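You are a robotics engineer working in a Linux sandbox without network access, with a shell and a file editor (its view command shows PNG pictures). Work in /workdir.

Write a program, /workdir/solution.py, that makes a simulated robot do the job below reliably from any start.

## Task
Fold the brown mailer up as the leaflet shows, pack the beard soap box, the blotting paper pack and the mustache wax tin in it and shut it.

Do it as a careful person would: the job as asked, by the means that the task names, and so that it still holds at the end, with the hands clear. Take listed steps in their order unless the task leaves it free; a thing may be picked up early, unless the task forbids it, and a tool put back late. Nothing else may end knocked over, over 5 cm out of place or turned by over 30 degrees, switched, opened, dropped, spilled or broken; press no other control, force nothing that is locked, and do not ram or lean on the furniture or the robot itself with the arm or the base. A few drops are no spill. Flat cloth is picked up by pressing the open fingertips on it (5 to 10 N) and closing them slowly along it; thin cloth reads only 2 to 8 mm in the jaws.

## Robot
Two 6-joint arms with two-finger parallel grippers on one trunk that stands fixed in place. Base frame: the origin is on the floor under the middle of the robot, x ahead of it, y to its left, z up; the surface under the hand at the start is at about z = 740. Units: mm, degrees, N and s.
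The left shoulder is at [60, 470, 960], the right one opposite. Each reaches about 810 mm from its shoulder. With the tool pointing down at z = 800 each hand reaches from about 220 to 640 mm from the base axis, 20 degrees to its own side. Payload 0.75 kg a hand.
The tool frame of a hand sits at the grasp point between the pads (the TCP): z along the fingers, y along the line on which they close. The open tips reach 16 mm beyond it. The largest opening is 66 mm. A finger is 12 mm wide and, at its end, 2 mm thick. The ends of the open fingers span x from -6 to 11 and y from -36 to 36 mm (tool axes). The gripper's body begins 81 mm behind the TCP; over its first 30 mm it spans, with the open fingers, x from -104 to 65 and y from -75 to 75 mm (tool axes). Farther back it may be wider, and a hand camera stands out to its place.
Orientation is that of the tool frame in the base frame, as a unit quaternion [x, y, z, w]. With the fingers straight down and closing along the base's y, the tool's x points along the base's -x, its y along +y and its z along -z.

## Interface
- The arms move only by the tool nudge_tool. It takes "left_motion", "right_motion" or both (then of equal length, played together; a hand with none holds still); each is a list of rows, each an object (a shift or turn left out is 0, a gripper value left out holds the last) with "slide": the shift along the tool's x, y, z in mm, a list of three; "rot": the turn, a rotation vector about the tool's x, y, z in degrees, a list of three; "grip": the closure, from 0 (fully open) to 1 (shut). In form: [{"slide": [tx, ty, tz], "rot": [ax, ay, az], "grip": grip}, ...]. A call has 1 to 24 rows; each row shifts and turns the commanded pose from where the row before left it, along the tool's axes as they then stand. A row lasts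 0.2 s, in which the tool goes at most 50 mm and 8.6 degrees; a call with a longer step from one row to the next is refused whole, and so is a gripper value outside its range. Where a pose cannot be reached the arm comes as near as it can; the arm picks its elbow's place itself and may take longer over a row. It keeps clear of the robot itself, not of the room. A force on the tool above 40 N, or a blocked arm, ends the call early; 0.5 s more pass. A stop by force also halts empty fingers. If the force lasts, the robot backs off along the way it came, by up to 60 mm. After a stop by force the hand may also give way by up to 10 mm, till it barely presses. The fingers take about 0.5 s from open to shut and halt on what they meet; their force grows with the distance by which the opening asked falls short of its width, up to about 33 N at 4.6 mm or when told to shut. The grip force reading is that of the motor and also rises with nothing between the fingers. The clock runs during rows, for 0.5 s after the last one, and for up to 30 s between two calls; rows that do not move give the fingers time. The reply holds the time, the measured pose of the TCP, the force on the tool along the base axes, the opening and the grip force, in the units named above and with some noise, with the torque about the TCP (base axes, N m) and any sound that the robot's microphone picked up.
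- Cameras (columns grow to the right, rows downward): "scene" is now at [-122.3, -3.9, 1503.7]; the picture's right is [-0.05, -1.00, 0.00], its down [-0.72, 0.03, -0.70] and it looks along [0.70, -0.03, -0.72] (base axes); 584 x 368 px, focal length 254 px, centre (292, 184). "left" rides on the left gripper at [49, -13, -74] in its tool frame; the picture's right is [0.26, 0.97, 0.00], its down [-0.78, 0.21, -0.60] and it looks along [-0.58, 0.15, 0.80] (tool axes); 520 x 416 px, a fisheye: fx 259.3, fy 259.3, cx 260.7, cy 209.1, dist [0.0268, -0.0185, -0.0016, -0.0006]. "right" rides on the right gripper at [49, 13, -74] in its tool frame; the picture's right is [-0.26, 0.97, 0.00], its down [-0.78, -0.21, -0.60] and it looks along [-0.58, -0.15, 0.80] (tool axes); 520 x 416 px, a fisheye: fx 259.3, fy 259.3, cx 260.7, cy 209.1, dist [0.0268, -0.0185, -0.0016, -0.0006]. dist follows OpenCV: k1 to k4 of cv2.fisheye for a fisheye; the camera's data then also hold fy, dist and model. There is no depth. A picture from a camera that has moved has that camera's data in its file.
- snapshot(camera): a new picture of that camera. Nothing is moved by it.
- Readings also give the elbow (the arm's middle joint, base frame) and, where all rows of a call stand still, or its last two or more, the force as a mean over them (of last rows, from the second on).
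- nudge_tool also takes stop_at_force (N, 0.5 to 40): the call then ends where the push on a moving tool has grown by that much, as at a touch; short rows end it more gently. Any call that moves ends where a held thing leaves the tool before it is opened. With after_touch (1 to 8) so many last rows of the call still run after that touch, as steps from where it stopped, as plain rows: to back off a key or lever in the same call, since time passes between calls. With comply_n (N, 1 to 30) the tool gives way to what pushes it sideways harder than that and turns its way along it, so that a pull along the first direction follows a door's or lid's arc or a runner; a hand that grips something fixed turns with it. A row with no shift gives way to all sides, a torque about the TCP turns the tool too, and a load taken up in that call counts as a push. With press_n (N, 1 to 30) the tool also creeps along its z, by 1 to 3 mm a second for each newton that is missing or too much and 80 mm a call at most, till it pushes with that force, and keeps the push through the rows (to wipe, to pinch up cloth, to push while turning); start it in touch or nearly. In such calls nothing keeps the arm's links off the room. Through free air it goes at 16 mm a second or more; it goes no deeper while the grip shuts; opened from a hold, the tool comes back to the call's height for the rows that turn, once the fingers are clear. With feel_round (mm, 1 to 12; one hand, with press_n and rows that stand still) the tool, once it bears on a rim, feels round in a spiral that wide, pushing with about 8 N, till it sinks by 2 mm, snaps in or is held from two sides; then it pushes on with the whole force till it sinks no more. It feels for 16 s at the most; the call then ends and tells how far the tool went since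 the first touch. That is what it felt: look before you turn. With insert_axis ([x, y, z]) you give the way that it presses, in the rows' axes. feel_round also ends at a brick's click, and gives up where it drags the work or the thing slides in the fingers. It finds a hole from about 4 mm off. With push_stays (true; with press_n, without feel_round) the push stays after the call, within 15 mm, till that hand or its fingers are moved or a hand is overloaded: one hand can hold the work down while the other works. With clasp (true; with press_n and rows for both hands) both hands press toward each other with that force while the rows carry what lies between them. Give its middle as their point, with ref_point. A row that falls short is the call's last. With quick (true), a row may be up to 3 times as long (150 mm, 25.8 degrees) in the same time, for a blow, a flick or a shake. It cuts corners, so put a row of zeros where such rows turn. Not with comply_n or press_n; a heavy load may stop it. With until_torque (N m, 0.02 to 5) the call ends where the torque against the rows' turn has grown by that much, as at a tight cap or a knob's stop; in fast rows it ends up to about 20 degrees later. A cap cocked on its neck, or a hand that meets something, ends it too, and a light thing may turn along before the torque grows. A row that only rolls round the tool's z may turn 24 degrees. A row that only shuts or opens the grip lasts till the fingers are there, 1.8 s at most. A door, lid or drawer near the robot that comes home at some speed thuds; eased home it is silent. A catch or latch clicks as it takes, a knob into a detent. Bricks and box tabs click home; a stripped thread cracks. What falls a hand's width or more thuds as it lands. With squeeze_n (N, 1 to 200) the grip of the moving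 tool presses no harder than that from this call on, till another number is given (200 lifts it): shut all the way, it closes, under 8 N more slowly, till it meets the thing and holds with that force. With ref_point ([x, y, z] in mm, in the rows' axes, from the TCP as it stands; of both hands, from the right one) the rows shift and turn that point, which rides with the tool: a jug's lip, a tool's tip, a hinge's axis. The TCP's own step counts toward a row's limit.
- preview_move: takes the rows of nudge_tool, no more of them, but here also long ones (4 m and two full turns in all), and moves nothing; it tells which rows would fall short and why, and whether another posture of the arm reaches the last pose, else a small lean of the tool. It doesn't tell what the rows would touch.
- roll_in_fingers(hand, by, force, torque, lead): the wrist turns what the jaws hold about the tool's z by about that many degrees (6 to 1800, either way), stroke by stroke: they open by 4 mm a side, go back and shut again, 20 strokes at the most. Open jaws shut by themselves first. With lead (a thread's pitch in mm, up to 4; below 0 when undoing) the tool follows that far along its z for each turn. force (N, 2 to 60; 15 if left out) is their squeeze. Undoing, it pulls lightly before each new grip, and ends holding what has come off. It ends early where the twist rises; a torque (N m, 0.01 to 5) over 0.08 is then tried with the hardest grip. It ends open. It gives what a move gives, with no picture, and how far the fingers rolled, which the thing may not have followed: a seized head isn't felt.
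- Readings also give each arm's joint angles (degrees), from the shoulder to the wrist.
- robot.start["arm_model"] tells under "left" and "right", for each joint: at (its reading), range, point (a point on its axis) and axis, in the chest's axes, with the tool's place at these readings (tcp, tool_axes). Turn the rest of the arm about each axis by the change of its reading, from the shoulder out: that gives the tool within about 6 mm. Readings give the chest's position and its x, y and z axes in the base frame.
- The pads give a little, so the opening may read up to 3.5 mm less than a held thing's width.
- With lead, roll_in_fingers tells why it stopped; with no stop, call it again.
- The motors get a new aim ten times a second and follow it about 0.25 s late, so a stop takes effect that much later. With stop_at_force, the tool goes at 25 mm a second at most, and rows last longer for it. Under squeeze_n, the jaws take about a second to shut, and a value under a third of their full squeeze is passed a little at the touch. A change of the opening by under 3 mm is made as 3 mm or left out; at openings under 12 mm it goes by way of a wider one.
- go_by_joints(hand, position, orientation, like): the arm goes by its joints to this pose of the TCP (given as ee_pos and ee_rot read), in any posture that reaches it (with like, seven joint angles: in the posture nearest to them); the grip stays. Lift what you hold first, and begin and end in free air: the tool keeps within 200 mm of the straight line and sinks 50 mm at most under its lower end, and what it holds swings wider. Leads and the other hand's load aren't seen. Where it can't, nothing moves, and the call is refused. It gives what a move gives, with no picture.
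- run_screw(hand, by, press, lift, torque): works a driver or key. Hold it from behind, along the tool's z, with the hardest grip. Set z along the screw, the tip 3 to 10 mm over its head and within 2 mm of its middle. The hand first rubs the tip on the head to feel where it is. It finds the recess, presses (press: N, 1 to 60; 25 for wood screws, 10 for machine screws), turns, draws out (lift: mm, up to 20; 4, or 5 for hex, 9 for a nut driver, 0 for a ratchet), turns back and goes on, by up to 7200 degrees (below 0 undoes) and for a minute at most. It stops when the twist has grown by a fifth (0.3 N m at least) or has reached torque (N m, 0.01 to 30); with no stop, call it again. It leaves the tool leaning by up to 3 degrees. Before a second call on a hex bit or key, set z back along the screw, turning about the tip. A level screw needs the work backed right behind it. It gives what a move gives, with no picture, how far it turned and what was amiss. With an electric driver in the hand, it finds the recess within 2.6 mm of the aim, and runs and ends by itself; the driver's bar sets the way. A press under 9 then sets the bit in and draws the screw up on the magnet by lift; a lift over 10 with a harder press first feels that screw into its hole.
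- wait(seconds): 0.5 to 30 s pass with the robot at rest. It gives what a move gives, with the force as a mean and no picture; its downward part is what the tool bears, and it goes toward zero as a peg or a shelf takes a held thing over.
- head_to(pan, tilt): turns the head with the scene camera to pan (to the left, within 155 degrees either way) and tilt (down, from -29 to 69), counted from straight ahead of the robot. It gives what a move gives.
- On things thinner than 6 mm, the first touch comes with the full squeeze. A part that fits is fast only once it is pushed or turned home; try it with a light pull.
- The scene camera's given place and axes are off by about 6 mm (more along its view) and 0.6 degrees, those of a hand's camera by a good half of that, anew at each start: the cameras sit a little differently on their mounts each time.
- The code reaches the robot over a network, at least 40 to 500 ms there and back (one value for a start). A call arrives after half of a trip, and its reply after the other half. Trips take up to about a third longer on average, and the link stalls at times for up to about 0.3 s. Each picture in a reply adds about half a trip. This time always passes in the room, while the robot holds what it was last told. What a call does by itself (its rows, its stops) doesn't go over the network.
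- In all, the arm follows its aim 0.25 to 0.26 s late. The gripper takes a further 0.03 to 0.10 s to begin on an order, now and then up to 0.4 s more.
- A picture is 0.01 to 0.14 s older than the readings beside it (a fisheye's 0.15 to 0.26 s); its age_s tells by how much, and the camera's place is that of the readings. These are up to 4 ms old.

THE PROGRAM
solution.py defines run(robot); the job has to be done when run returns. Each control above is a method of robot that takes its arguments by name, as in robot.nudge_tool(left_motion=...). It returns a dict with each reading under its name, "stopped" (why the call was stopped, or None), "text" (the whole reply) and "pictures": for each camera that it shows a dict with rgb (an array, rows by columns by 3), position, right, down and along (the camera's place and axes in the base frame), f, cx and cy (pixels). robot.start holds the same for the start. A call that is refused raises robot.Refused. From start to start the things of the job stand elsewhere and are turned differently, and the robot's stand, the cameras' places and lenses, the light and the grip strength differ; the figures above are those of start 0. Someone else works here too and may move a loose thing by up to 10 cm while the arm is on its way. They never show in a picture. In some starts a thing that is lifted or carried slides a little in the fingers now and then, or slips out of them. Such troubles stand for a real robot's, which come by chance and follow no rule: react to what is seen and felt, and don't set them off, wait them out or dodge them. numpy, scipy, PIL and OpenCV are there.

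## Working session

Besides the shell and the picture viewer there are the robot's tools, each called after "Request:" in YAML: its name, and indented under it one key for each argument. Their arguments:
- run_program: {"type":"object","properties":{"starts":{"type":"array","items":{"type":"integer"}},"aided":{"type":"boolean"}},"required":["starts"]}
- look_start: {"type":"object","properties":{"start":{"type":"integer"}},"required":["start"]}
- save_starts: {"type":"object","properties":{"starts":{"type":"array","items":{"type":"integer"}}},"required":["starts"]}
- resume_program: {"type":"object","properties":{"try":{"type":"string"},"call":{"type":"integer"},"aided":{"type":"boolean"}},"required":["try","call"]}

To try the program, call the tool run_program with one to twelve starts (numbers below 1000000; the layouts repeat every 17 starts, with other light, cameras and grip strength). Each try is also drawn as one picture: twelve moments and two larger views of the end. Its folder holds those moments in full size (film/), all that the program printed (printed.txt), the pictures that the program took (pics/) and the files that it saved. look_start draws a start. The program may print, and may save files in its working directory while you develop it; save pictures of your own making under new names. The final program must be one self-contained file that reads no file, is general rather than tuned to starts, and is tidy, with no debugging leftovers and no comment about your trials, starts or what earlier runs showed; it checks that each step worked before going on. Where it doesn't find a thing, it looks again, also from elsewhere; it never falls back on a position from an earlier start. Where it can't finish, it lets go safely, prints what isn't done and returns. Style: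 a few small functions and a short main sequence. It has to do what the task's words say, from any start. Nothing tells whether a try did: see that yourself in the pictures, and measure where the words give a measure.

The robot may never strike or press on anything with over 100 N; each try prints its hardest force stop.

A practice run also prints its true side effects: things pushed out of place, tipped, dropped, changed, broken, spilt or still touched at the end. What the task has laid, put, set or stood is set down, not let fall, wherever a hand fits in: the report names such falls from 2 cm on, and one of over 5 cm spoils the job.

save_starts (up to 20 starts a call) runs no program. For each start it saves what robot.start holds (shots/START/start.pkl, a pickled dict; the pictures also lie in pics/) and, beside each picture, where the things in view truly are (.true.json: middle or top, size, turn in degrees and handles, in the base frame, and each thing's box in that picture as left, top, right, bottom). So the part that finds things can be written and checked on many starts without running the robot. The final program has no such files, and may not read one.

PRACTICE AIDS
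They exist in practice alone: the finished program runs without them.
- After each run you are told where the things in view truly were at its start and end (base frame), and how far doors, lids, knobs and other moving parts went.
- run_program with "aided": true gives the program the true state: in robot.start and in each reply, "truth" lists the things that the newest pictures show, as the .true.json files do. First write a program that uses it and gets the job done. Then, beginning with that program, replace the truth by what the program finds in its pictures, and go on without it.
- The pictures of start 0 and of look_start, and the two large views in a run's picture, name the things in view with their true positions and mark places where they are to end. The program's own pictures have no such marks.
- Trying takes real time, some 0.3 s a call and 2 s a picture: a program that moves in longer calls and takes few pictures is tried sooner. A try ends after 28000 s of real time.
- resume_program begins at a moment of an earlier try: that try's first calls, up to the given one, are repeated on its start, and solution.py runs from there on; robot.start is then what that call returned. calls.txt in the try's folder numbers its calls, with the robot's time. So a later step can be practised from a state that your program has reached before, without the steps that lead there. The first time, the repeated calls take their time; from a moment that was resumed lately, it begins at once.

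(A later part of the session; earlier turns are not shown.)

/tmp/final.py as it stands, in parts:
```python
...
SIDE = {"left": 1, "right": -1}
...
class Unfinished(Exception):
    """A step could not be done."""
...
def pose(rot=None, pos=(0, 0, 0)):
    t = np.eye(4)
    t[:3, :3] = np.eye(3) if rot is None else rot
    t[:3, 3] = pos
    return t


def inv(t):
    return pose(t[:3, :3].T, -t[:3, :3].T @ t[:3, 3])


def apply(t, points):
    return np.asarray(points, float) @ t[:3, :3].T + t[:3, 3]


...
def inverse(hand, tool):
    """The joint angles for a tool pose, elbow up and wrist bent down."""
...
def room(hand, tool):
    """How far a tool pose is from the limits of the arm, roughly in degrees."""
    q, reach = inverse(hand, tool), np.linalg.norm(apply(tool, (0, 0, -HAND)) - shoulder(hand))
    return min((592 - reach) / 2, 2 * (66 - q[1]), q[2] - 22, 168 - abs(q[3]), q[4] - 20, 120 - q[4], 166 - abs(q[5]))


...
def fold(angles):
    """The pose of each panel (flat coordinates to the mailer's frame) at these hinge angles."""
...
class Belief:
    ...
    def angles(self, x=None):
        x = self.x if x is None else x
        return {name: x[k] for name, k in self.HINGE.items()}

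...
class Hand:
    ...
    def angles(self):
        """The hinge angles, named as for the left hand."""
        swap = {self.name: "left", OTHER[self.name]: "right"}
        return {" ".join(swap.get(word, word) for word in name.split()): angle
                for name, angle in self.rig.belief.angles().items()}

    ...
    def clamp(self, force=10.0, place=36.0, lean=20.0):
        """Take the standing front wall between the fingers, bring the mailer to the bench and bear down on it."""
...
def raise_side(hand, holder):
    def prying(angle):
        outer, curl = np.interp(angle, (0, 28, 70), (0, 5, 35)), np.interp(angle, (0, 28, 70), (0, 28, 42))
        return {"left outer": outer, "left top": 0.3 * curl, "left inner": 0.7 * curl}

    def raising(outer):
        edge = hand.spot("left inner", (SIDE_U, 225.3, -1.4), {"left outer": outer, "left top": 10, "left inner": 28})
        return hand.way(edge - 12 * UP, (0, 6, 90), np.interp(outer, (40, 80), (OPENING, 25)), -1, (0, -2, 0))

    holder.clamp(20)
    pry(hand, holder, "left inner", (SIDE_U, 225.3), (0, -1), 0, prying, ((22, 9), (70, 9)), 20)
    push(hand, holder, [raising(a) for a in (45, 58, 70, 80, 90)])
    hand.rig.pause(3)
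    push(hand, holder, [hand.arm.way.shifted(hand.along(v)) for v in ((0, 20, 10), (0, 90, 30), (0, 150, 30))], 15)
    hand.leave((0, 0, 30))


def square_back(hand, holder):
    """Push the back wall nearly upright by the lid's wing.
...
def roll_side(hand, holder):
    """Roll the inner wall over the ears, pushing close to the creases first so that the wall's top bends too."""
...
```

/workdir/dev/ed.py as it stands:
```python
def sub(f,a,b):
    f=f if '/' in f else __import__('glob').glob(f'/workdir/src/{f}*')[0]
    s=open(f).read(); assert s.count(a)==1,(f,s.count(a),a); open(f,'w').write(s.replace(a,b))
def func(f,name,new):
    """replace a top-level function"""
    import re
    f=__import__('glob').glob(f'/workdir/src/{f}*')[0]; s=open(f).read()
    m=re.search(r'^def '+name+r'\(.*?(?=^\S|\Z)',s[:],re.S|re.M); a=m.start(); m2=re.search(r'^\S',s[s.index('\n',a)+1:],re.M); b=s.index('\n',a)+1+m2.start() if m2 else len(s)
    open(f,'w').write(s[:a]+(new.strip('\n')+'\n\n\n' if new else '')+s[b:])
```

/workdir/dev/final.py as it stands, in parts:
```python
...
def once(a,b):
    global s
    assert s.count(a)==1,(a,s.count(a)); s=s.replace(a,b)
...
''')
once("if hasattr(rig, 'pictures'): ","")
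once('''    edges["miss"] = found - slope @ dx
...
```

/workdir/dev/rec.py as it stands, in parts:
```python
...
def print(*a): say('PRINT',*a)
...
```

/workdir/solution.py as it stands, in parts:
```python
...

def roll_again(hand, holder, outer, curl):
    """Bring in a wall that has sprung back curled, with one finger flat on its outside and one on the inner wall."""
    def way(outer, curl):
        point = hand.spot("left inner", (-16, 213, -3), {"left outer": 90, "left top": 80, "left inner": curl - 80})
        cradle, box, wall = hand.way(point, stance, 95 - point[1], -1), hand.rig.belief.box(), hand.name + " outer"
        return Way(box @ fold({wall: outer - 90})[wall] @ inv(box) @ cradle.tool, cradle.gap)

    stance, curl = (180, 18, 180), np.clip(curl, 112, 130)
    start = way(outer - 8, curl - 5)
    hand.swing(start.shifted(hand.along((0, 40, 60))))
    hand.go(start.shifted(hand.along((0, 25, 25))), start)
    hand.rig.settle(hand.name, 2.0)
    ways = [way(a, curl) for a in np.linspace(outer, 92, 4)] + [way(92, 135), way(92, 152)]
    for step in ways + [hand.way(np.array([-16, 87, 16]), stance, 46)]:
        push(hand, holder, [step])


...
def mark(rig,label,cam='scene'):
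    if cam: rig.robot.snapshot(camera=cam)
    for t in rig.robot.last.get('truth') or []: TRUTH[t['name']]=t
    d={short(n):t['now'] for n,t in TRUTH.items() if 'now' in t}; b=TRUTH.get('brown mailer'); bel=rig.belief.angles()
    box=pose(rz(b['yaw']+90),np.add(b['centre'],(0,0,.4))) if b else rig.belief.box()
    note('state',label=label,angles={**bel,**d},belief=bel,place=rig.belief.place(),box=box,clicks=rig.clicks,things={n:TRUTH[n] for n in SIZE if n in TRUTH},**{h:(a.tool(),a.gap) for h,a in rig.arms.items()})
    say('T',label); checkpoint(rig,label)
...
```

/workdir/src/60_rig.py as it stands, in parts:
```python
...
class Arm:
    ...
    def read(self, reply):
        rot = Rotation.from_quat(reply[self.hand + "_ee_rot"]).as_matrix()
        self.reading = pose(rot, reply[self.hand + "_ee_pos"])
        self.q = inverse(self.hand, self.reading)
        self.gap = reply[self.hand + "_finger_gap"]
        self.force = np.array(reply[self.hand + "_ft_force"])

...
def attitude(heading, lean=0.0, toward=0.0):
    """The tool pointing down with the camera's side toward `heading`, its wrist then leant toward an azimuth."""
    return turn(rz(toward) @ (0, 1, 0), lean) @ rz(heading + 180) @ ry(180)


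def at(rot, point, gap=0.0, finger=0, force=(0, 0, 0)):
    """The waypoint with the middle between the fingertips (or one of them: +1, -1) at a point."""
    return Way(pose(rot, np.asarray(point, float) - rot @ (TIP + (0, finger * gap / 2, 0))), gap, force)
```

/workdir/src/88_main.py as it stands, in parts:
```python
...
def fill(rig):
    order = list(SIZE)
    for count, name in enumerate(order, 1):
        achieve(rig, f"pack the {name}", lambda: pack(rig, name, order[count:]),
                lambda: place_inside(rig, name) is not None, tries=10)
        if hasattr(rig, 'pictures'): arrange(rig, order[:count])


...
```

```bash
cd /workdir && cat src/60_rig.py; cat dev/ss; cat dev/build.py
```

```text
# ---------------------------------------------------------------- moving the arms

TIP = np.array([3.0, 0.0, 16.2])
OPENING = 66.0
STIFFNESS = np.radians([70.0, 265.0, 220.0, 28.0, 70.0, 10.0])
FRICTION = np.array([0.13, 0.85, 0.48, 0.14, 0.2, 0.22])
SAG = np.array([[0, 0, 0, 0], [-0.28, 2.33, 0.34, -0.17], [0, -0.34, 1.39, 0.25],
                [0, 0, 1.52, 1.38], [0, 0, -1.45, 0.82], [0, 0, 0, 1.04]])


def sag(hand, q):
    """How far its own weight pulls each joint from its aim."""
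    points, axes, tool = chain(hand, q)
    masses = [points[2], points[3], tool[:3, 3], apply(tool, (-100, 0, 0))]
    return sum(SAG[:, k] * (np.cross(axes, m - points) @ -UP) / 1000 for k, m in enumerate(masses))


class Way:
    """A waypoint: the tool's true pose, the opening, and the force with which the fingertips push."""

    def __init__(self, tool, gap=0.0, force=(0, 0, 0)):
        self.tool, self.gap, self.force = tool, gap, np.array(force, float)

    def toward(self, other, t):
        rot = self.tool[:3, :3] @ Rotation.from_rotvec(t * rotvec(self.tool[:3, :3].T @ other.tool[:3, :3]), degrees=True).as_matrix()
        tip = (1 - t) * apply(self.tool, TIP) + t * apply(other.tool, TIP)
        return Way(pose(rot, tip - rot @ TIP), (1 - t) * self.gap + t * other.gap, (1 - t) * self.force + t * other.force)

    def shifted(self, shift, gap=None, force=(0, 0, 0)):
        return Way(pose(None, shift) @ self.tool, self.gap if gap is None else gap, force)


class Arm:
    """What one arm was last told, and how to make its soft joints go where they should."""

    def __init__(self, hand, belief, reply):
        self.hand, self.belief = hand, belief
        self.read(reply)
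        self.restart(self.resting(), OPENING)

    def resting(self):
        """The command that holds the arm where it is, which is what a stop leaves it with."""
        return forward(self.hand, self.q - sag(self.hand, self.q))

    def restart(self, command, gap):
        self.command, self.way = command, Way(self.tool(), gap)
        self.aim, self.heading, self.trim = self.q.copy(), np.zeros(6), np.zeros(6)

    def read(self, reply):
        rot = Rotation.from_quat(reply[self.hand + "_ee_rot"]).as_matrix()
        self.reading = pose(rot, reply[self.hand + "_ee_pos"])
        self.q = inverse(self.hand, self.reading)
        self.gap = reply[self.hand + "_finger_gap"]
        self.force = np.array(reply[self.hand + "_ft_force"])

    def tool(self):
        return self.belief.tool(self.hand, self.q)

    def tip(self, finger=0):
        return apply(self.tool(), TIP + (0, finger * self.gap / 2, 0))

    def plan(self, way):
        """The command for a waypoint, with the joints' sag, friction and give allowed for."""
        q = self.belief.joints(self.hand, way.tool)
        moved = np.abs(q - self.aim) > 0.04
        self.heading = np.where(moved, np.sign(q - self.aim), self.heading)
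        self.aim, self.way = np.where(moved, q, self.aim), way
        push = torques(self.hand, q, TIP, way.force) / STIFFNESS
        command = forward(self.hand, np.clip(q - sag(self.hand, q) + FRICTION * self.heading + self.trim + push, *RANGE))
        return command, float(np.clip(1 - way.gap / OPENING, 0, 1))


def split(step, grip, count):
    """One step as so many rows."""
    spin, rows = rotvec(step[:3, :3]) / count, []
    for k in range(count):
        slide = Rotation.from_rotvec(-k * spin, degrees=True).apply(step[:3, 3] / count)
        rows.append({"slide": slide.tolist(), "rot": spin.tolist(), "grip": grip})
    return rows


class Rig:
    """Both arms, the cameras and what is known of the mailer."""

    def __init__(self, robot):
        self.robot, self.belief = robot, Belief()
        self.arms = {hand: Arm(hand, self.belief, robot.start) for hand in SIDE}
        self.hands = {hand: Hand(self, hand) for hand in SIDE}
        self.clicks, self.carrying, self.close_looks = 0, None, {}

    def listen(self, reply):
        self.clicks += reply.get("heard", "").count("click")
        return reply

    def take(self, reply):
        self.reply = self.listen(reply)
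        for arm in self.arms.values():
            arm.read(reply)
            if reply["stopped"]:
                arm.command = arm.resting()

    def move(self, paths, step=20.0):
        """Take each hand named through its waypoints, at most `step` mm in a row."""
        plan = []
        for ways in zip(*paths.values()):
            starts = [self.arms[hand].way for hand in paths]
            count = max(self.row_count(a, b, step) for a, b in zip(starts, ways))
            for t in np.arange(1, count + 1) / count:
                plan.append({hand: self.arms[hand].plan(a.toward(b, t)) for hand, a, b in zip(paths, starts, ways)})
        for _ in range(4):
            plan = self.play(plan)
            if not plan:
                return
        raise Unfinished("a move was stopped again and again")

    def play(self, plan):
        """Send commands as rows. Returns those that are left when a thing has slid off the fingers."""
        rows, origin = {hand: [] for hand in plan[0]}, []
        for k, commands in enumerate(plan):
            steps = {hand: inv(self.arms[hand].command) @ command for hand, (command, _) in commands.items()}
            parts = 1 + int(max(max(np.linalg.norm(s[:3, 3]) / 48, np.linalg.norm(rotvec(s[:3, :3])) / 8.3) for s in steps.values()))
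            origin += [k] * parts
            for hand, (command, grip) in commands.items():
                rows[hand] += split(steps[hand], grip, parts)
                self.arms[hand].command = command
        size = int(np.ceil(len(origin) / np.ceil(len(origin) / 24)))
        for k in range(0, len(origin), size):
            self.take(self.robot.nudge_tool(**{hand + "_motion": r[k:k + size] for hand, r in rows.items()}))
            short = max(map(float, re.findall(r"short by ([\d.]+) mm", self.reply["text"])), default=0)
            stop = self.reply["stopped"] or "out of reach" * (short > 10)
            if "left the tool" in stop and not self.carrying:
                return plan[origin[k + int(re.search(r"row (\d+)", stop).group(1)) - 1]:]
            if stop:
                for hand in rows:
                    self.arms[hand].restart(self.arms[hand].resting(), self.arms[hand].way.gap)
                raise Unfinished(f"a move was stopped: {stop}")
        return []

    @staticmethod
    def row_count(a, b, step):
        shift = np.linalg.norm(apply(a.tool, TIP) - apply(b.tool, TIP))
        spin = np.linalg.norm(rotvec(a.tool[:3, :3].T @ b.tool[:3, :3]))
        return 1 + int(max(shift / step, spin / min(7, 0.6 * step), np.linalg.norm(a.force - b.force) / 3))

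    def go(self, hand, *ways, step=20.0):
        self.move({hand: list(ways)}, step)

    def settle(self, hand, tolerance=0.7):
        """Work off what is left between a free hand and its waypoint."""
        arm = self.arms[hand]
        for _ in range(3):
            if np.linalg.norm(arm.tip() - apply(arm.way.tool, TIP)) < tolerance:
                break
            miss = self.belief.joints(hand, arm.way.tool) - arm.q
            arm.trim += np.where(miss * arm.heading > 0, 0.7, 0.4) * miss
            arm.aim = arm.q.copy()
            self.go(hand, arm.way, arm.way)

    def jump(self, hand, tool):
        """A long move in free air, by the joints."""
        arm = self.arms[hand]
        q = self.belief.joints(hand, tool)
        arm.command = forward(hand, q - sag(hand, q))
        self.take(self.robot.go_by_joints(hand=hand, position=arm.command[:3, 3].tolist(),
                                          orientation=Rotation.from_matrix(arm.command[:3, :3]).as_quat().tolist(),
                                          like=np.insert(q, 2, 0).tolist()))
        arm.restart(arm.command, arm.way.gap)

    def swing(self, hand, way):
        """A move in free air, straight in the joints."""
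        start, end = (self.belief.joints(hand, w.tool) for w in (self.arms[hand].way, way))
        self.arms[hand].trim[:] = 0
        count = 1 + int(max(np.abs(end - start) * (2, 2, 2, 1, 1, 1)) / 7)
        self.go(hand, *[Way(self.belief.tool(hand, q), way.gap) for q in np.linspace(start, end, count + 1)[1:]], step=45)

    def feel(self, hand, way, force, reach=12.0, step=0.7):
        """Creep down from a waypoint until something pushes back with that force."""
        arm = self.arms[hand]
        self.go(hand, way.shifted(2 * UP), way, step=3)
        idle = min(arm.force[2], 4.0)
        for depth in np.arange(step, reach, step):
            self.go(hand, way.shifted(-depth * UP))
            if arm.force[2] - idle > force:
                return
        raise Unfinished("a fingertip met nothing where it should have")

    def press(self, hand, force):
        """Bear down with a hand that touches, until it reads about that force."""
        arm = self.arms[hand]
        for _ in range(5):
            if abs(arm.force[2] - force) < 2:
                break
            self.go(hand, arm.way.shifted(0 * UP, force=arm.way.force - 0.5 * (force - arm.force[2]) * UP))

    def grip(self, hand, gap):
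        """Move the fingers alone. Returns the opening that they reach."""
        arm = self.arms[hand]
        arm.way = arm.way.shifted(0 * UP, gap, arm.way.force)
        self.take(self.robot.nudge_tool(**{hand + "_motion": [{"grip": 1 - gap / OPENING}]}))
        return arm.gap

    def pause(self, seconds):
        self.take(self.robot.wait(seconds=seconds))

    def picture(self, camera):
        return Picture(self.listen(self.robot.snapshot(camera=camera))["pictures"][camera])

    def look(self, camera, reaches=(12, 7, 4, 3)):
        return self.belief.update(camera, self.picture(camera), reaches)


def attitude(heading, lean=0.0, toward=0.0):
    """The tool pointing down with the camera's side toward `heading`, its wrist then leant toward an azimuth."""
    return turn(rz(toward) @ (0, 1, 0), lean) @ rz(heading + 180) @ ry(180)


def at(rot, point, gap=0.0, finger=0, force=(0, 0, 0)):
    """The waypoint with the middle between the fingertips (or one of them: +1, -1) at a point."""
    return Way(pose(rot, np.asarray(point, float) - rot @ (TIP + (0, finger * gap / 2, 0))), gap, force)


#!/bin/bash
python3 /workdir/dev/show.py "$@" | sed 's/np.float64//g'
"""build.py exp.py [run start checkpoint]: make solution.py for an experiment; prints what resume_program needs"""
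import sys,glob,pickle
s=''.join(open(f).read() for f in sorted(glob.glob('/workdir/src/[0-8]*.py')))
s+=open('/workdir/dev/rec.py').read()+'\n'+open(sys.argv[1]).read()
if len(sys.argv)>2:
    d=glob.glob(f'/workdir/runs/{int(sys.argv[2]):03d}_start{sys.argv[3]}')[0]
    L=pickle.load(open(d+'/log.pkl','rb')); c=[kw for m,kw,r in L if m=='note' and kw['tag']=='checkpoint' and kw['name']==sys.argv[4]][int(sys.argv[5]) if len(sys.argv)>5 else -1]
    total=sum(m not in('note','start') for m,_,_ in L); lines=open(d+'/calls.txt').read().strip().split('\n'); last=int(lines[-1].split()[0])
    s+=f'\nSTATE={c["state"]!r}\nRESUME={sys.argv[4]!r}\n'; print('resume',d,'call',c['call']+last-total)
else: s+='\nSTATE=None\nRESUME=None\n'
compile(s,'solution.py','exec'); open('/workdir/solution.py','w').write(s)
```

```bash
cd /workdir && cat src/10_kin.py src/50_belief.py | head -150; cat dev/ed.py
```

```text
# ---------------------------------------------------------------- arm kinematics

UPPER_ARM = np.array([59.55, 0.0, 300.0])
FOREARM = 300.0
HAND = 199.8
RANGE = np.array([[-173, -102, 15, -173, -103, -173], [173, 69, 176, 173, 124, 173]])


def shoulder(hand):
    return np.array([60.0, 470.0 * SIDE[hand], 960.0])


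def chain(hand, q):
    """A point on each joint's axis, the axes, and the tool's pose."""
    s, p0 = SIDE[hand], shoulder(hand)
    r0 = rz(-s * q[0])
    r1 = r0 @ ry(q[1])
    r2 = r1 @ ry(q[2] - 90)
    r3 = r2 @ rx(-s * q[3])
    r4 = r3 @ ry(q[4])
    r5 = r4 @ rx(-s * q[5])
    p1 = p0 + r1 @ UPPER_ARM
    p2 = p1 + r2[:, 0] * FOREARM
    axes = [-s * UP, r0[:, 1], r1[:, 1], -s * r2[:, 0], r3[:, 1], -s * r4[:, 0]]
    tool = pose(r5 @ ry(90), p2 + r5[:, 0] * HAND)
    return np.array([p0, p0, p1, p2, p2, p2]), np.array(axes), tool


def forward(hand, q):
    return chain(hand, q)[2]


def inverse(hand, tool):
    """The joint angles for a tool pose, elbow up and wrist bent down."""
    s = SIDE[hand]
    w = tool[:3, 3] - tool[:3, 2] * HAND - shoulder(hand)
    upper, r = np.linalg.norm(UPPER_ARM), np.hypot(w[0], w[1])
    d = min(np.hypot(r, w[2]), upper + FOREARM - 0.01)
    rise = np.arctan2(w[2], r) + np.arccos((upper ** 2 + d * d - FOREARM ** 2) / (2 * upper * d))
    heading = np.degrees(np.arctan2(w[1], w[0]))
    lean = np.degrees(np.arctan2(UPPER_ARM[2], UPPER_ARM[0]) - rise)
    dip = -np.degrees(np.arctan2(w[2] - upper * np.sin(rise), r - upper * np.cos(rise)))
    m = (rz(heading) @ ry(dip)).T @ tool[:3, :3] @ ry(-90)
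    roll, bend, twist = np.degrees([np.arctan2(m[1, 0], -m[2, 0]), np.arccos(np.clip(m[0, 0], -1, 1)),
                                    np.arctan2(m[0, 1], m[0, 2])])
    return wrap(np.array([-s * heading, lean, dip - lean + 90, -s * roll, bend, -s * twist]))


def torques(hand, q, point, force):
    """The joint torques (N m) of a force at a point of the hand."""
    points, axes, tool = chain(hand, q)
    return np.cross(axes, apply(tool, point) - points) @ np.asarray(force, float) / 1000


def room(hand, tool):
    """How far a tool pose is from the limits of the arm, roughly in degrees."""
    q, reach = inverse(hand, tool), np.linalg.norm(apply(tool, (0, 0, -HAND)) - shoulder(hand))
    return min((592 - reach) / 2, 2 * (66 - q[1]), q[2] - 22, 168 - abs(q[3]), q[4] - 20, 120 - q[4], 166 - abs(q[5]))


# ---------------------------------------------------------------- calibration and tracking

# Corners of a finger's outline: tool x, distance outward from its gripping face, tool z.
FINGER_CORNERS = np.array([[-10.92, 2.57, -10.4], [-1.52, 0.01, 16.12], [7.59, 0.14, 16.39],
                           [8.1, 1.84, 16.78], [13.12, 12.31, -7.87]])
MOUNT_SPREAD = np.array([2.5, 2.5, 3.5, 0.3, 0.3, 0.3])
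GOOD_FIT = 0.45


def camera_mount(hand):
    s = SIDE[hand]
    axes = np.array([[0.256 * s, 0.9667, 0], [-0.7756, 0.2055 * s, -0.5969], [-0.577, 0.1528 * s, 0.8023]]).T
    return pose(Rotation.from_matrix(axes).as_matrix(), [48.55, -13.0 * s, -73.8])


def fit_fingers(picture, hand, gap):
    """How a hand's camera really sits on its mount, from the outline of the open fingers."""
    points, tangents = [], []
    for sign in (1, -1):
        corners = (FINGER_CORNERS + (0, gap / 2, 0)) * (1, sign, 1)
        for a, b in corners[[(0, 1), (1, 2), (3, 4)]]:
            points += list(np.linspace(0.85 * a + 0.15 * b, 0.15 * a + 0.85 * b, 8))
            tangents += [unit(b - a) * sign] * 8

    def pixels(x, shift=0):
        return picture.project(apply(inv(camera_mount(hand) @ small_pose(x)), np.array(points) + shift))

    x, prior, red = np.zeros(6), np.diag(MOUNT_SPREAD ** -2), picture.rgb[..., 0]
    for reach in (26, 16, 10, 5, 3, 2):
        at, offsets = pixels(x), np.arange(-reach - 1, reach + 1.1, 0.5)
        normals = unit(pixels(x, tangents) - at)[:, ::-1] * (1, -1)
        step = profiles(red, at + 0.75 * normals, normals, offsets) - profiles(red, at - 0.75 * normals, normals, offsets)
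        step *= profiles(picture.light, at - 3 * normals, normals, offsets) < 0.4 * picture.white
        found, height = best_peak(step / picture.white, offsets, reach)
        slope = np.array([np.sum((pixels(x + d) - at) * normals, 1) / 0.01 for d in np.eye(6) * 0.01]).T
        dx = np.zeros(6)
        for scale in np.geomspace(reach, max(reach / 4, 0.6), 5):
            w = (height > 0.06) / (1 + ((found - slope @ dx) / scale) ** 2) / max(1.0, scale) ** 2
            information = slope.T @ (slope * w[:, None]) + prior
            dx = np.linalg.solve(information, slope.T @ (w * found) - prior @ x)
        x = x + dx
    return x, np.linalg.inv(information), np.mean((height > 0.06) & (np.abs(found) < 1))


class Belief:
    """A Kalman estimate of the arms' and cameras' errors and of the mailer's pose and hinge angles."""

    JOINTS = {"left": slice(0, 6), "right": slice(6, 12)}
    BASE = {"left": slice(12, 18), "right": slice(18, 24)}
    CAMERA = {"left": slice(24, 30), "right": slice(30, 36), "scene": slice(36, 42)}
    JITTER, BOX, PLACE = slice(42, 48), slice(48, 54), [48, 49, 53]
    HINGE = {name: 54 + k for k, name in enumerate(HINGES)}

    def __init__(self):
        self.x, self.locked = np.zeros(54 + len(HINGES)), {}
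        self.cov = np.diag(np.concatenate([
            [1.0, 0.5, 0.6, 2.5, 1.2, 2.5] * 2, [3, 3, 1.5, 0.3, 0.3, 0.05] * 2, MOUNT_SPREAD, MOUNT_SPREAD,
            [5, 5, 8, 0.6, 0.6, 0.6], [1] * 6, [20, 20, 0.05, 0.02, 0.02, 4], [0.05] * len(HINGES)]) ** 2)

    def reset(self, part, mean, spread):
        """Forget what was known of a part of the state."""
        index = np.atleast_1d(np.arange(len(self.x))[part])
        self.cov[index, :] = self.cov[:, index] = 0
        self.cov[np.ix_(index, index)] = spread if np.ndim(spread) == 2 else np.diag(np.ones(len(index)) * np.square(spread))
        self.x[part] = mean

    def loosen(self, shift, degrees):
        """The mailer may have slid and turned by about so much."""
        self.cov[self.BOX, self.BOX] += np.diag(np.square([shift, shift, 0, 0, 0, degrees]))

    def expect(self, angles, spread):
        for name, angle in angles.items():
            self.reset(self.HINGE[name], angle, spread)

    def angles(self, x=None):
        x = self.x if x is None else x
        return {name: x[k] for name, k in self.HINGE.items()}

    def place(self):
        """The mailer's x, y and heading."""
        return self.x[self.PLACE]

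    def near(self, place, shift, degrees):
        x, y, heading = self.place() - place
        return np.hypot(x, y) < shift and abs(heading) < degrees

    def box(self, x=None):
        b = (self.x if x is None else x)[self.BOX]
        return pose(rz(b[5]) @ rx(b[3]) @ ry(b[4]), b[:3] + (TABLE + CARD / 2) * UP)

def sub(f,a,b):
    f=f if '/' in f else __import__('glob').glob(f'/workdir/src/{f}*')[0]
    s=open(f).read(); assert s.count(a)==1,(f,s.count(a),a); open(f,'w').write(s.replace(a,b))
def func(f,name,new):
    """replace a top-level function"""
    import re
    f=__import__('glob').glob(f'/workdir/src/{f}*')[0]; s=open(f).read()
    m=re.search(r'^def '+name+r'\(.*?(?=^\S|\Z)',s[:],re.S|re.M); a=m.start(); m2=re.search(r'^\S',s[s.index('\n',a)+1:],re.M); b=s.index('\n',a)+1+m2.start() if m2 else len(s)
    open(f,'w').write(s[:a]+(new.strip('\n')+'\n\n\n' if new else '')+s[b:])
```

```bash
cd /workdir && cat > /tmp/scan.py <<'E'
import glob
exec(''.join(open(f).read() for f in sorted(glob.glob('/workdir/src/[0-8]*.py'))))
box=pose(None,(362,10,741.4))
for tilt,u in ((18,-16),(30,-5),(40,5),(45,8),(50,12)):
  for name in 'left','right':
    s=SIDE[name]; mir=np.array([1,s,1]); out=[]
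    for outer,curl in ((42,112),(50,117),(60,117),(70,117),(80,117),(92,117),(92,152)):
        p=apply(fold({"left outer":90,"left top":80,"left inner":curl-80})["left inner"],(u,213,-3))
        c=at(attitude(180*s,tilt,180*s),apply(box,p*mir),95-p[1],-s)
        w=name+' outer'; T=box@fold({w:outer-90})[w]@inv(box)@c.tool
        q=inverse(name,T); out.append(f"{room(name,T):.0f}/{q[3]:.0f},{q[4]:.0f},{q[5]:.0f}")
    print(tilt,name,*out)
E
python3 /tmp/scan.py
```

```text
18 left 11/141,31,-87 -2/137,18,-81 -16/71,4,-15 -4/-12,16,68 10/-20,30,75 28/-23,48,75 24/-24,44,77
18 right 9/143,29,-86 -4/138,16,-80 -16/43,4,15 -2/-14,18,71 13/-19,33,75 30/-22,50,75 26/-23,46,77
30 left -5/173,36,-112 -7/-175,24,-124 -7/-133,13,-166 -3/-71,17,130 9/-50,29,106 24/-42,44,93 21/-45,41,97
30 right -9/177,34,-113 -2/-170,22,-127 -10/-122,12,-176 -2/-65,18,125 11/-47,31,104 27/-40,47,92 23/-43,43,95
40 left 2/-166,43,-125 14/-153,34,-139 -3/-127,26,-169 6/-95,26,156 13/-72,33,129 25/-58,45,110 23/-62,43,115
40 right 6/-162,41,-127 12/-148,32,-143 -8/-121,26,-174 7/-89,27,151 15/-68,35,126 27/-56,47,107 24/-60,44,112
45 left 11/-157,48,-129 20/-145,40,-144 -3/-124,33,-169 3/-100,32,163 17/-81,37,138 27/-66,47,117 25/-70,45,123
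45 right 14/-154,46,-131 18/-141,38,-147 -7/-119,32,-173 8/-95,33,158 18/-77,38,135 28/-63,48,114 26/-67,46,119
50 left 18/-150,52,-132 19/-139,45,-147 -2/-122,39,-168 -1/-103,38,167 21/-87,42,145 29/-73,49,124 28/-77,48,130
50 right 22/-146,50,-135 16/-135,44,-150 -6/-118,39,-172 3/-99,39,163 23/-83,43,142 31/-70,51,121 29/-74,49,126
```

```bash
cd /workdir && cp -r src src_ctx13 && python3 - <<'E'
exec(open('/workdir/dev/ed.py').read())
func('80','roll_again','')
sub('80','''    holder.clamp(20)
    square_back(hand, holder)
    mark(hand.rig, 'squared ' + hand.name, '')
    outer, top, inner = (hand.angles()["left " + part] for part in ("outer", "top", "inner"))
    if top + inner < 70:
        roll_side(hand, holder)
    else:
        roll_again(hand, holder, outer, top + inner)
''','''    if hand.angles()["left top"] + hand.angles()["left inner"] > 70:
        raise Unfinished("the wall has sprung back curled")
    holder.clamp(20)
    square_back(hand, holder)
    mark(hand.rig, 'squared ' + hand.name, '')
    roll_side(hand, holder)
''')
E
python3 dev/final.py && sed -n '/^class Belief/,/^# -.* moving the arms/p' solution.py | sed -n '45,400p'
```

```text
1762 lines; longest 137
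        return pose(rz(b[5]) @ rx(b[3]) @ ry(b[4]), b[:3] + (TABLE + CARD / 2) * UP)

    def base(self, hand, x):
        return pose(None, shoulder(hand)) @ small_pose(x[self.BASE[hand]]) @ pose(None, -shoulder(hand))

    def tool(self, hand, q, x=None):
        """Where the tool truly is at these joint readings."""
        x = self.x if x is None else x
        return self.base(hand, x) @ forward(hand, q + x[self.JOINTS[hand]])

    def joints(self, hand, tool):
        """The joint readings at which the tool truly is there."""
        return inverse(hand, inv(self.base(hand, self.x)) @ tool) - self.x[self.JOINTS[hand]]

    def camera_model(self, name, picture):
        """The camera's true pose as a function of the state."""
        if name == "scene":
            return lambda x: picture.pose @ small_pose(x[self.CAMERA[name]])
        mount = camera_mount(name)
        q = inverse(name, picture.pose @ inv(mount))
        return lambda x: self.tool(name, q, x) @ small_pose(x[self.JITTER]) @ mount @ small_pose(x[self.CAMERA[name]])

    def camera(self, name, picture):
        return self.camera_model(name, picture)(self.x)

    def update(self, name, picture, reaches):
        """Take in a picture of the mailer. Returns the share of the expected edges that it shows."""
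        self.reset(self.JITTER, 0, [0.5, 0.5, 0.4, 0.12, 0.12, 0.12])
        camera = self.camera_model(name, picture)
        x, cov, edges = fit_mailer(picture, lambda x: (inv(self.box(x)) @ camera(x), self.angles(x)),
                                   self.x, self.cov, reaches)
        share = edges["agree"].sum() / ((~edges["hidden"]).sum() + 10)
        if share > GOOD_FIT:
            self.x, self.cov = x, (cov + cov.T) / 2
        return share


def box_at(place):
    return pose(rz(place[2]), (place[0], place[1], TABLE + CARD / 2))


def table_view(picture, camera, xs, ys, z=TABLE):
    """The pixels at which a grid of places at height z is seen."""
    grid = np.stack(np.meshgrid(xs, ys, [z], indexing="ij"), -1)[:, :, 0]
    return picture.project(apply(inv(camera), grid))


def find_blank(picture, camera):
    """The flat blank's x, y and heading, by matching its outline with the brown patch on the table."""
    cell = 4.0
    xs, ys = np.arange(-200, 900, cell), np.arange(-700, 700, cell)
    pixels = table_view(picture, camera, xs, ys)
    warmth = sample(picture.warmth, pixels)
    usable = picture.inside(pixels) & (sample(picture.light, pixels) > 0.4 * picture.white)
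    usable &= ((xs > 200) & (xs < 700))[:, None]
    brown = np.abs(warmth - np.percentile(warmth[usable], 40) - 0.45) < 0.24
    evidence = np.where(usable, np.where(brown, 1, -1), 0).astype(np.float32)
    span = np.arange(-80, 81) * cell
    grid = np.stack(np.meshgrid(span, span, [0], indexing="ij"), -1)[:, :, 0]
    best = (-np.inf,)
    for heading in range(-70, 71, 2):
        shape = (panel_at(grid @ rz(heading)) != 255).astype(np.float32)
        score = cv2.matchTemplate(evidence, shape, cv2.TM_CCORR) / shape.sum()
        i, j = np.unravel_index(score.argmax(), score.shape)
        best = max(best, (score[i, j], xs[i + 80], ys[j + 80], heading))
    return best[1:] if best[0] > 0.35 else None


class Glimpse:
    """A picture as a grid of rays, to compare with guesses at the mailer's place and folds."""

    def __init__(self, picture, camera, step):
        rows, cols = np.mgrid[step:picture.dark.shape[0]:step, step:picture.dark.shape[1]:step].reshape(2, -1)
        card = picture.coloured(-55, 0.2)[rows, cols]
        self.origin, rays = camera[:3, 3], picture.rays(np.c_[cols, rows]) @ camera[:3, :3].T
        near = np.linalg.norm(np.cross(rays, (350, 0, TABLE) - self.origin), axis=1) < 400
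        keep = near & (card | ~picture.dark[rows, cols])
        self.rays, self.card, self.shade = rays[keep], card[keep], np.log(picture.light[rows, cols])[keep]
        self.known = {}

    def misfit(self, poses):
        """Low where the panels cover what is brown, nothing else, and each is of one shade."""
        keys = [(k, panel.tobytes()) for k, panel in enumerate(poses)]
        self.known = {key: self.known[key] if key in self.known else depths(key[0], panel, self.origin, self.rays)
                      for key, panel in zip(keys, poses)}
        label = nearest(list(self.known.values()))
        covered = self.card & (label < 255)
        panel, shade = label[covered], self.shade[covered]
        mean = np.bincount(panel, shade) / np.maximum(np.bincount(panel), 1)
        return np.sum(label < 255) - 2 * covered.sum() + 0.8 * np.minimum(((shade - mean[panel]) / 0.3) ** 2, 1).sum()


def search(glimpses, place, before, goal):
    """The place and hinge angles that suit the pictures best. Only the hinges of the goal may have changed."""
    def misfit(guess):
        place, angles = guess
        poses = [box_at(place) @ panel for panel in fold(angles).values()]
        if min(apply(panel, corners)[:, 2].min() for panel, corners in zip(poses, CORNERS)) < TABLE - 4:
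            return np.inf
        surprise = sum(min(abs(angles[name] - goal[name]), 20) for name in goal)
        return sum(glimpse.misfit(poses) for glimpse in glimpses) + 0.5 * surprise

    def slide(place, angles, scale):
        steps = np.vstack([np.zeros(3), np.diag((1, 1, 0.4)), -np.diag((1, 1, 0.4))]) * scale
        for _ in range(8):
            last, (place, angles) = place, min(((place + step, angles) for step in steps), key=misfit)
            if np.all(place == last):
                break
        return place, angles

    def bend(place, angles, reach, step):
        for name in goal:
            tried = angles[name] + np.arange(-reach, reach + 1, step)
            tried = tried[(tried > min(before[name], goal[name]) - 30) & (tried < max(goal[name], 90) + 3)]
            place, angles = min(((place, {**angles, name: a}) for a in (angles[name], *tried)), key=misfit)
        return place, angles

    def refine(place, angles):
        for scale in (32, 16, 8, 4):
            place, angles = slide(place, angles, scale)
        place, angles = bend(place, angles, 132, 12)
        for scale in (8, 4, 2):
            place, angles = bend(*slide(place, angles, scale), scale, scale)
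        return place, angles

    starts = [(place, {**before, **goal})]
    if goal:
        starts.append(min((bend(place, angles, 132, 12) for angles in (before, {**before, **goal})), key=misfit))
    return min((refine(*start) for start in starts), key=misfit)


def interpret(belief, pictures, goal):
    """Bring the belief up to date with some pictures, after a step that should have led to these hinge angles."""
    glimpses = [Glimpse(p, belief.camera(name, p), 2 if name == "scene" else 5) for name, p in pictures.items()]
    place, angles = search(glimpses, belief.place(), belief.angles(), goal)
    belief.reset(belief.PLACE, place, (4, 4, 2))
    for name, angle in angles.items():
        loose = name in goal or abs(angle) > 5 or name == "lid" and angles["back"] > 5
        belief.reset(belief.HINGE[name], angle, 2 if loose else 0.05)
    belief.expect(belief.locked, 0.3)
    return [belief.update(name, p, (4, 3, 2) if name == "scene" else (7, 4, 3)) for name, p in pictures.items()]


def survey(rig, goal=None):
    """Look at the mailer from the head and from each hand that is free. A poor fit puts every fold in doubt."""
    cameras = ["scene"] + [name for name, hand in rig.hands.items() if not hand.busy]
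    rig.pictures = {name: rig.picture(name) for name in cameras}
    shares = interpret(rig.belief, rig.pictures, goal or {})
    if np.mean(shares) < GOOD_FIT:
        folds = {name: angle for name, angle in rig.belief.angles().items() if abs(angle) > 5}
        shares = interpret(rig.belief, rig.pictures, {**folds, **(goal or {})})
    return shares


# ---------------------------------------------------------------- the things to pack

SOAP, PAPER, TIN = "beard soap box", "blotting paper pack", "mustache wax tin"
SIZE = {SOAP: (66, 42, 20), PAPER: (62, 38, 18), TIN: (41, 41, 19)}
HUE = {SOAP: -130, PAPER: 22, TIN: 124}
COMPASS = np.array([rz(a)[:2, 0] for a in range(0, 360, 15)])


class Sighting:
    """A thing as it lies: the middle of its foot, the heading of its length, and its length, width and height."""

    def __init__(self, name, size, place, heading):
        self.name, self.size, self.place, self.heading = name, size, np.array(place, float), heading

    def corners(self):
        round_ = self.size[0] == self.size[1]
        foot = COMPASS if round_ else np.array([(1, 1), (1, 0), (1, -1), (-1, -1), (-1, 0), (-1, 1)])
        points = [(*(p * self.size[:2] / 2), z) for p in foot for z in (0, self.size[2])]
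        return apply(pose(rz(self.heading), self.place), points)


def patches(picture, camera, name, level, pale=False):
    """The patches of a thing's colour that could be it: where each lies, its pixels, and mm to a pixel there."""
    mask = picture.coloured(HUE[name], 0.04 if pale or picture.white > 250 else 0.09)
    mask = cv2.morphologyEx(mask.astype(np.uint8), cv2.MORPH_CLOSE, np.ones((3, 3)))
    for contour in cv2.findContours(mask, cv2.RETR_EXTERNAL, cv2.CHAIN_APPROX_NONE)[0]:
        pixels = contour[:, 0].astype(float)
        ray = camera[:3, :3] @ picture.rays(pixels.mean(0))
        distance = (level + 10 - camera[2, 3]) / min(ray[2], -1e-3)
        place, scale = camera[:3, 3] + distance * ray - 10 * UP, distance / picture.focal[0]
        if 250 < cv2.contourArea(contour) * scale ** 2 < 8000 and 130 < place[0] < 800 and abs(place[1]) < 620:
            yield place, pixels, scale


def find_thing(picture, camera, name, pale):
    """The thing's outline fitted to the patch of its colour, which glare makes pale; None unless all of it shows."""
    length, width, height = SIZE[name]
    lies = [(length, width, height)] + [(length, height, width), (width, height, length)] * (name != TIN)
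    best, lowest = None, np.inf
    for place, pixels, scale in patches(picture, camera, name, TABLE, pale):
        extent = (pixels @ COMPASS.T).max(0) + 0.4

        def misfit(x, size):
            corners = Sighting(name, size, (x[0], x[1], TABLE), x[2]).corners()
            return (picture.project(apply(inv(camera), corners)) @ COMPASS.T).max(0) - extent

        for size in lies:
            headings = sorted(range(0, 180, 15), key=lambda a: np.std(misfit([*place[:2], a], size)))
            fit = least_squares(misfit, [*place[:2], headings[0]], args=(size,), x_scale=(1, 1, 3), max_nfev=12)
            miss = np.sqrt(np.mean(fit.fun ** 2)) * scale / (1.2 + scale) * (1 if size == lies[0] else 2)
            if miss < min(lowest, 1.3):
                best, lowest = Sighting(name, size, (*fit.x[:2], TABLE), fit.x[2]), miss
    return best


# ---------------------------------------------------------------- moving the arms
```

```bash
cd /workdir && cat src/70_setup.py src/85_pack.py
```

```text
# ---------------------------------------------------------------- finding the mailer

def find_mailer(rig):
    """Find the flat blank from the head, turning it if need be."""
    belief = rig.belief
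    for pan, tilt in ((0, 55), (12, 48), (-12, 62), (0, 55)):
        rig.take(rig.robot.head_to(pan=pan, tilt=tilt))
        scene = rig.picture("scene")
        place = find_blank(scene, belief.camera("scene", scene))
        if place is not None:
            belief.reset(belief.PLACE, place, (20, 20, 4))
            if belief.update("scene", scene, (7, 4, 3, 2)) > GOOD_FIT:
                return
    raise Unfinished("the mailer is nowhere to be seen")


def calibrate(rig):
    """Learn how the cameras sit and how the joints misread, from the fingers and from several views of the blank."""
    belief = rig.belief
    for hand in SIDE:
        rig.jump(hand, home(hand).tool)
        belief.reset(belief.CAMERA[hand], *fit_fingers(rig.picture(hand), hand, rig.arms[hand].gap)[:2])
    find_mailer(rig)
    views = (180, 20, 90, (0, 40, 130)), (90, 35, 90, (10, 120, 90)), (150, 25, 30, (60, 20, 110))
    for hand, s in SIDE.items():
        good = 0
        for heading, lean, toward, shift in 2 * views:
            point = belief.box()[:3, 3] + np.multiply(shift, (1, s, 1))
            way = at(attitude(heading * s, lean, toward * s), np.maximum(point, (290, -np.inf, 0)), OPENING)
            while np.linalg.norm(apply(way.tool, (0, 0, -HAND)) - shoulder(hand)) > 570:
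                way = way.shifted((-3, 10 * s, 0))
            rig.go(hand, way, way, step=40)
            if rig.look(hand, (28, 20, 12, 7, 4, 3)) > GOOD_FIT:
                good += 1
            else:
                say('view failed', hand, heading)
                rig.go(hand, home(hand), step=40)
                find_mailer(rig)
            if good == 3:
                break
        rig.go(hand, home(hand), step=40)


# ---------------------------------------------------------------- picking and placing

SLOT = {SOAP: (2, 48), TIN: (14, -49), PAPER: (-6, -1)}
GRASP_HEIGHT, TILT = 5.0, 15.0
HAND_BOXES = np.array([[(-14, -46, -15), (16, 46, 17)], [(-29, -62, -72), (31, 62, -15)], [(-116, -78, -230), (71, 78, -68)]])


def look_for(rig, camera, name):
    picture = rig.picture(camera)
    view = rig.belief.camera(camera, picture)
    thing = find_thing(picture, view, name, False) or find_thing(picture, view, name, True)
    report(rig, camera, name, thing)
    return thing


def locate(rig, name):
    """Look for a thing from the head, then from each hand. While it lies still, a close look at it counts for more."""
    thing = look_for(rig, "scene", name)
    for x, y in ((380, 400), (480, 260), (340, 200)):
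        for hand, s in SIDE.items():
            if thing is None:
                rig.swing(hand, at(attitude(180), (x, y * s, 1000), OPENING))
                thing = look_for(rig, hand, name) or look_for(rig, "scene", name)
                rig.swing(hand, post(hand))
    if thing is None:
        raise Unfinished(f"the {name} is nowhere to be seen")
    close = rig.close_looks.get(name)
    return close if close and np.linalg.norm(close.place - thing.place) < 20 else thing


def bearing(hand, point):
    x, y = (point - shoulder(hand))[:2]
    return np.degrees(np.arctan2(y, x))


def grasp_way(thing, heading, tilt, gap=OPENING):
    return at(attitude(heading, tilt, heading + 180), thing.place + GRASP_HEIGHT * UP, gap)


def choose_grasp(rig, thing, tilts):
    """The hand, heading and tilt that reach a thing across its width with the most room."""
    poses = fold(rig.belief.angles())
    card = np.concatenate([apply(rig.belief.box() @ poses[n], EDGE_POINT[EDGE_PANEL == k]) for k, n in enumerate(NAMES)])
    ledge = [(175, y, 825) for y in range(-600, 600, 10)]
    obstacles = np.concatenate([card[card[:, 2] > TABLE + 6], ledge])
    headings = range(0, 360, 15) if thing.name == TIN else (thing.heading, thing.heading + 180)
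    options = []
    for hand in SIDE:
        for heading in headings:
            for tilt in tilts:
                ways = [grasp_way(thing, heading, tilt).shifted(z * UP) for z in (0, 35, 70, 120)]
                inside = [apply(inv(way.tool), obstacles)[:, None] for way in ways]
                if all(room(hand, way.tool) > 0 for way in ways[:3]) and not any(
                        np.all((p > HAND_BOXES[:, 0]) & (p < HAND_BOXES[:, 1]), 2).any() for p in inside):
                    twist = (SIDE[hand] * (heading - bearing(hand, thing.place))) % 360
                    score = min(room(hand, ways[0].tool), 8) - abs(tilt - TILT) - abs(twist - 70) / 20 + SIDE[hand] * thing.place[1] / 10
                    options.append((score, hand, heading, tilt))
    return max(options)[1:] if options else None


def pick(rig, thing, hand, heading, tilt):
    """Hover, look again and take hold. Returns the thing as it lay and the heading of the hand."""
    arm = rig.arms[hand]
    rig.hands[hand].swing(grasp_way(thing, heading, tilt).shifted(150 * UP))
    rig.close_looks[thing.name], sure = None, False
    for height in (100, 65, 35):
        rig.go(hand, grasp_way(thing, heading, tilt).shifted(height * UP), step=25)
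        seen = look_for(rig, hand, thing.name)
        if seen:
            rig.close_looks[thing.name], shift = seen, np.linalg.norm(seen.place - thing.place)
            turned = 0 if thing.name == TIN else (seen.heading - heading + 90) % 180 - 90
            if shift > 30 or abs(turned) > 20:
                raise Unfinished(f"the {thing.name} is not where it was")
            thing, heading, sure = seen, heading + turned, shift < 9 or height == 35
    if not sure:
        raise Unfinished(f"the {thing.name} is not seen lying under the hand")
    way = grasp_way(thing, heading, tilt)
    rig.go(hand, way.shifted(8 * UP), step=10)
    if arm.force[2] > 10:
        raise Unfinished(f"the {thing.name} is under a finger")
    rig.settle(hand, 1.5)
    rig.go(hand, way, step=5)
    rig.grip(hand, 0)
    rig.carrying, rig.close_looks[thing.name] = hand, None
    rig.go(hand, arm.way.shifted(30 * UP), step=10)
    check_hold(arm, thing)
    return thing, heading


def check_hold(arm, thing):
    if abs(arm.gap - thing.size[1] + 1) > 6:
        raise Unfinished(f"the {thing.name} is not in the fingers")


def carry(rig, hand, start, end, point, tilt):
    """Move a held thing level to a point, and there turn the hand to a heading the way that the wrist can go."""
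    origin = apply(rig.arms[hand].way.tool, TIP)
    first, last = (start - bearing(hand, origin)) % 360, (end - bearing(hand, point)) % 360
    stages = [(place, first) for place in np.linspace(origin, point, 4)[1:]]
    stages += [(point, twist) for twist in np.linspace(first, last, 2 + int(abs(last - first) / 20))[1:]]
    headings = [bearing(hand, place) + twist for place, twist in stages]
    rig.go(hand, *[at(attitude(h, tilt, h + 180), place) for h, (place, _) in zip(headings, stages)])


def set_down(rig, hand, way, thing):
    """Lower a held thing until it stands, and let go."""
    arm = rig.arms[hand]
    rig.go(hand, way.shifted(12 * UP), step=10)
    rig.settle(hand, 1.5)
    check_hold(arm, thing)
    rig.feel(hand, way.shifted(8 * UP), 3.0, reach=20, step=1.2)
    say('down', thing.name, arm.tip() - apply(way.tool, TIP), arm.gap, arm.force)
    rig.go(hand, arm.way.shifted(1 * UP))
    rig.carrying = None
    rig.grip(hand, thing.size[1] + 3)
    rig.go(hand, arm.way.shifted(-25 * arm.way.tool[:3, 2]), step=6)


def put_in(rig, hand, thing, heading):
    """Carry a held thing over the side wall and set it in its place, the hand leaning away from wall and lid."""
    hand = rig.hands[hand]
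    u, v = SLOT[thing.name] * hand.mirror[:2]
    lean, tilt = 16 * np.round(v / 50), TILT + max(u - 4, 0) / 2
    stance = 0, np.hypot(tilt, lean), np.degrees(np.arctan2(-lean, -tilt))
    carry(rig, hand.name, heading, rig.belief.place()[2], apply(rig.belief.box(), (-40, 310 * hand.side, 35)), TILT)
    over = (-6, 175, 35), (-6, 150, 85), (-6, v - 1.5 * lean, 85)
    hand.go(*[hand.way(np.array(point), (0, TILT, 180)) for point in over], step=20)
    check_hold(hand.arm, thing)
    rig.look(hand.name)
    hand.go(hand.way(np.array([u - 4, v - lean, 60]), stance))
    set_down(rig, hand.name, hand.way(np.array([u, v, GRASP_HEIGHT + CARD / 2]), stance), thing)
    hand.go(hand.way(np.array([-6, v - 1.5 * lean, 90]), stance, hand.arm.way.gap))
    hand.leave((-15, 60, 80))


def slide(rig, name, start, end):
    """Draw a thing in or beside the mailer to another place, with the fingertips on its top."""
    side = "left" if start[1] > -15 else "right"
    hand, stance, above = rig.hands[side], (20, 45, 110), (-10, 30, 50)
    if abs(start[1]) < FLOOR_V:
        rig.hands[OTHER[side]].hold_ridge()
        stance, above = (0, 20, 180), (-15, 0, 50)
    start, end = start * hand.mirror[:2], end * hand.mirror[:2]
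    hand.land(start, stance, 8, above, height=42, reach=38)
    shift, rest = hand.along((*(end - start), 0)), hand.arm.way
    hand.go(rest.shifted(shift, force=rest.force + 0.5 * unit(shift)), step=6)
    watch(hand, hand)
    hand.leave((0, 0, 30), above)


def out_of_the_way(rig, place):
    """Whether a thing there is clear of the hands' work and of the blank on its way to the bench."""
    stages = np.linspace(rig.belief.place(), NEAR, 6)
    swept = np.concatenate([apply(box_at(stage), EDGE_POINT) for stage in stages])
    return abs(place[1]) > 335 and np.linalg.norm((swept - place)[:, :2], axis=1).min() > 50


def park(rig, thing, others):
    """Set a thing down beside the work, turned so that it is easy to take again."""
    grasp = choose_grasp(rig, thing, (15, 5, 25, 35, 45, -15, -25, -35, -45))
    if grasp is None:
        raise Unfinished(f"no hand gets at the {thing.name}")
    hand, heading, tilt = grasp
    thing, heading = pick(rig, thing, hand, heading, tilt)
    places = [np.array([x, y * SIDE[hand], TABLE]) for x in range(300, 541, 20) for y in range(365, 486, 30)]
    place = min(places, key=lambda p: np.linalg.norm(p - thing.place) + 1000 * (not out_of_the_way(rig, p))
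                + 10 * sum(max(0, 100 - np.linalg.norm(p - other.place)) for other in others))
    twist = (SIDE[hand] * (heading - bearing(hand, thing.place))) % 360
    end = bearing(hand, place) + SIDE[hand] * np.clip(twist, 50, 310)
    carry(rig, hand, heading, end, place + 35 * UP, tilt)
    set_down(rig, hand, at(attitude(end, tilt, end + 180), place + GRASP_HEIGHT * UP), thing)
    rig.hands[hand].leave((0, 0, 110))


def in_the_way(rig):
    things = [locate(rig, name) for name in SIZE]
    return [t for t in things if not out_of_the_way(rig, t.place)], things


def clear_bench(rig):
    near, things = in_the_way(rig)
    for thing in near:
        park(rig, thing, [t for t in things if t is not thing])
        things = [locate(rig, name) if name == thing.name else t for name, t in zip(SIZE, things)]


def pack(rig, name, waiting):
    """Put a thing in the mailer. One that lies badly for that is first moved to where it lies better."""
    thing = locate(rig, name)
    grasp, (u, v, _) = choose_grasp(rig, thing, [TILT]), apply(inv(rig.belief.box()), thing.place)
    if grasp is not None:
        put_in(rig, grasp[0], *pick(rig, thing, *grasp))
    elif FLOOR_V < abs(v) < 190 and u < FLOOR_U:
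        slide(rig, name, (u, v), (-30, 240 * np.sign(v)))
    else:
        park(rig, thing, [locate(rig, other) for other in waiting])


def place_inside(rig, name):
    """Where the last pictures show a thing in the mailer, or None. Walls hide parts of it, so each only tells a bearing."""
    weights, places = [], []
    for camera, picture in rig.pictures.items():
        view = rig.belief.camera(camera, picture)
        for place, _, _ in patches(picture, view, name, TABLE + CARD):
            place, eye = apply(inv(rig.belief.box()), [place, view[:3, 3]])[:, :2]
            if abs(place[0]) < FLOOR_U and abs(place[1]) < 80:
                weights.append(np.eye(2) - 0.98 * np.outer(unit(place - eye), unit(place - eye)))
                places.append(weights[-1] @ place)
    return np.linalg.solve(sum(weights), sum(places)) if len(places) > 1 else None


def arrange(rig, names):
    """Draw back to its place what lies so far off that a wing or the next thing would come down on it."""
    for name in 2 * names:
        place = place_inside(rig, name)
        say('lies', name[:5], place)
        if place is not None and np.any(np.abs(place - SLOT[name]) > (16, 12 if name == PAPER else 5.5)):
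            attempt(rig, f"shift the {name}", lambda: slide(rig, name, place, SLOT[name]))
```

```bash
cd /workdir && python3 - <<'E'
exec(open('/workdir/dev/ed.py').read())
sub('60',"self.clicks, self.carrying, self.close_looks = 0, None, {}","self.clicks, self.carrying, self.close_looks, self.pictures = 0, None, {}, {}")
sub('88',"if hasattr(rig, 'pictures'): arrange","if rig.pictures: arrange")
sub('/workdir/dev/final.py','''once("if hasattr(rig, 'pictures'): ","")''','''once("if rig.pictures: ","")''')
E
python3 dev/final.py && python3 -c "import solution"
```

```text
1762 lines; longest 137
```

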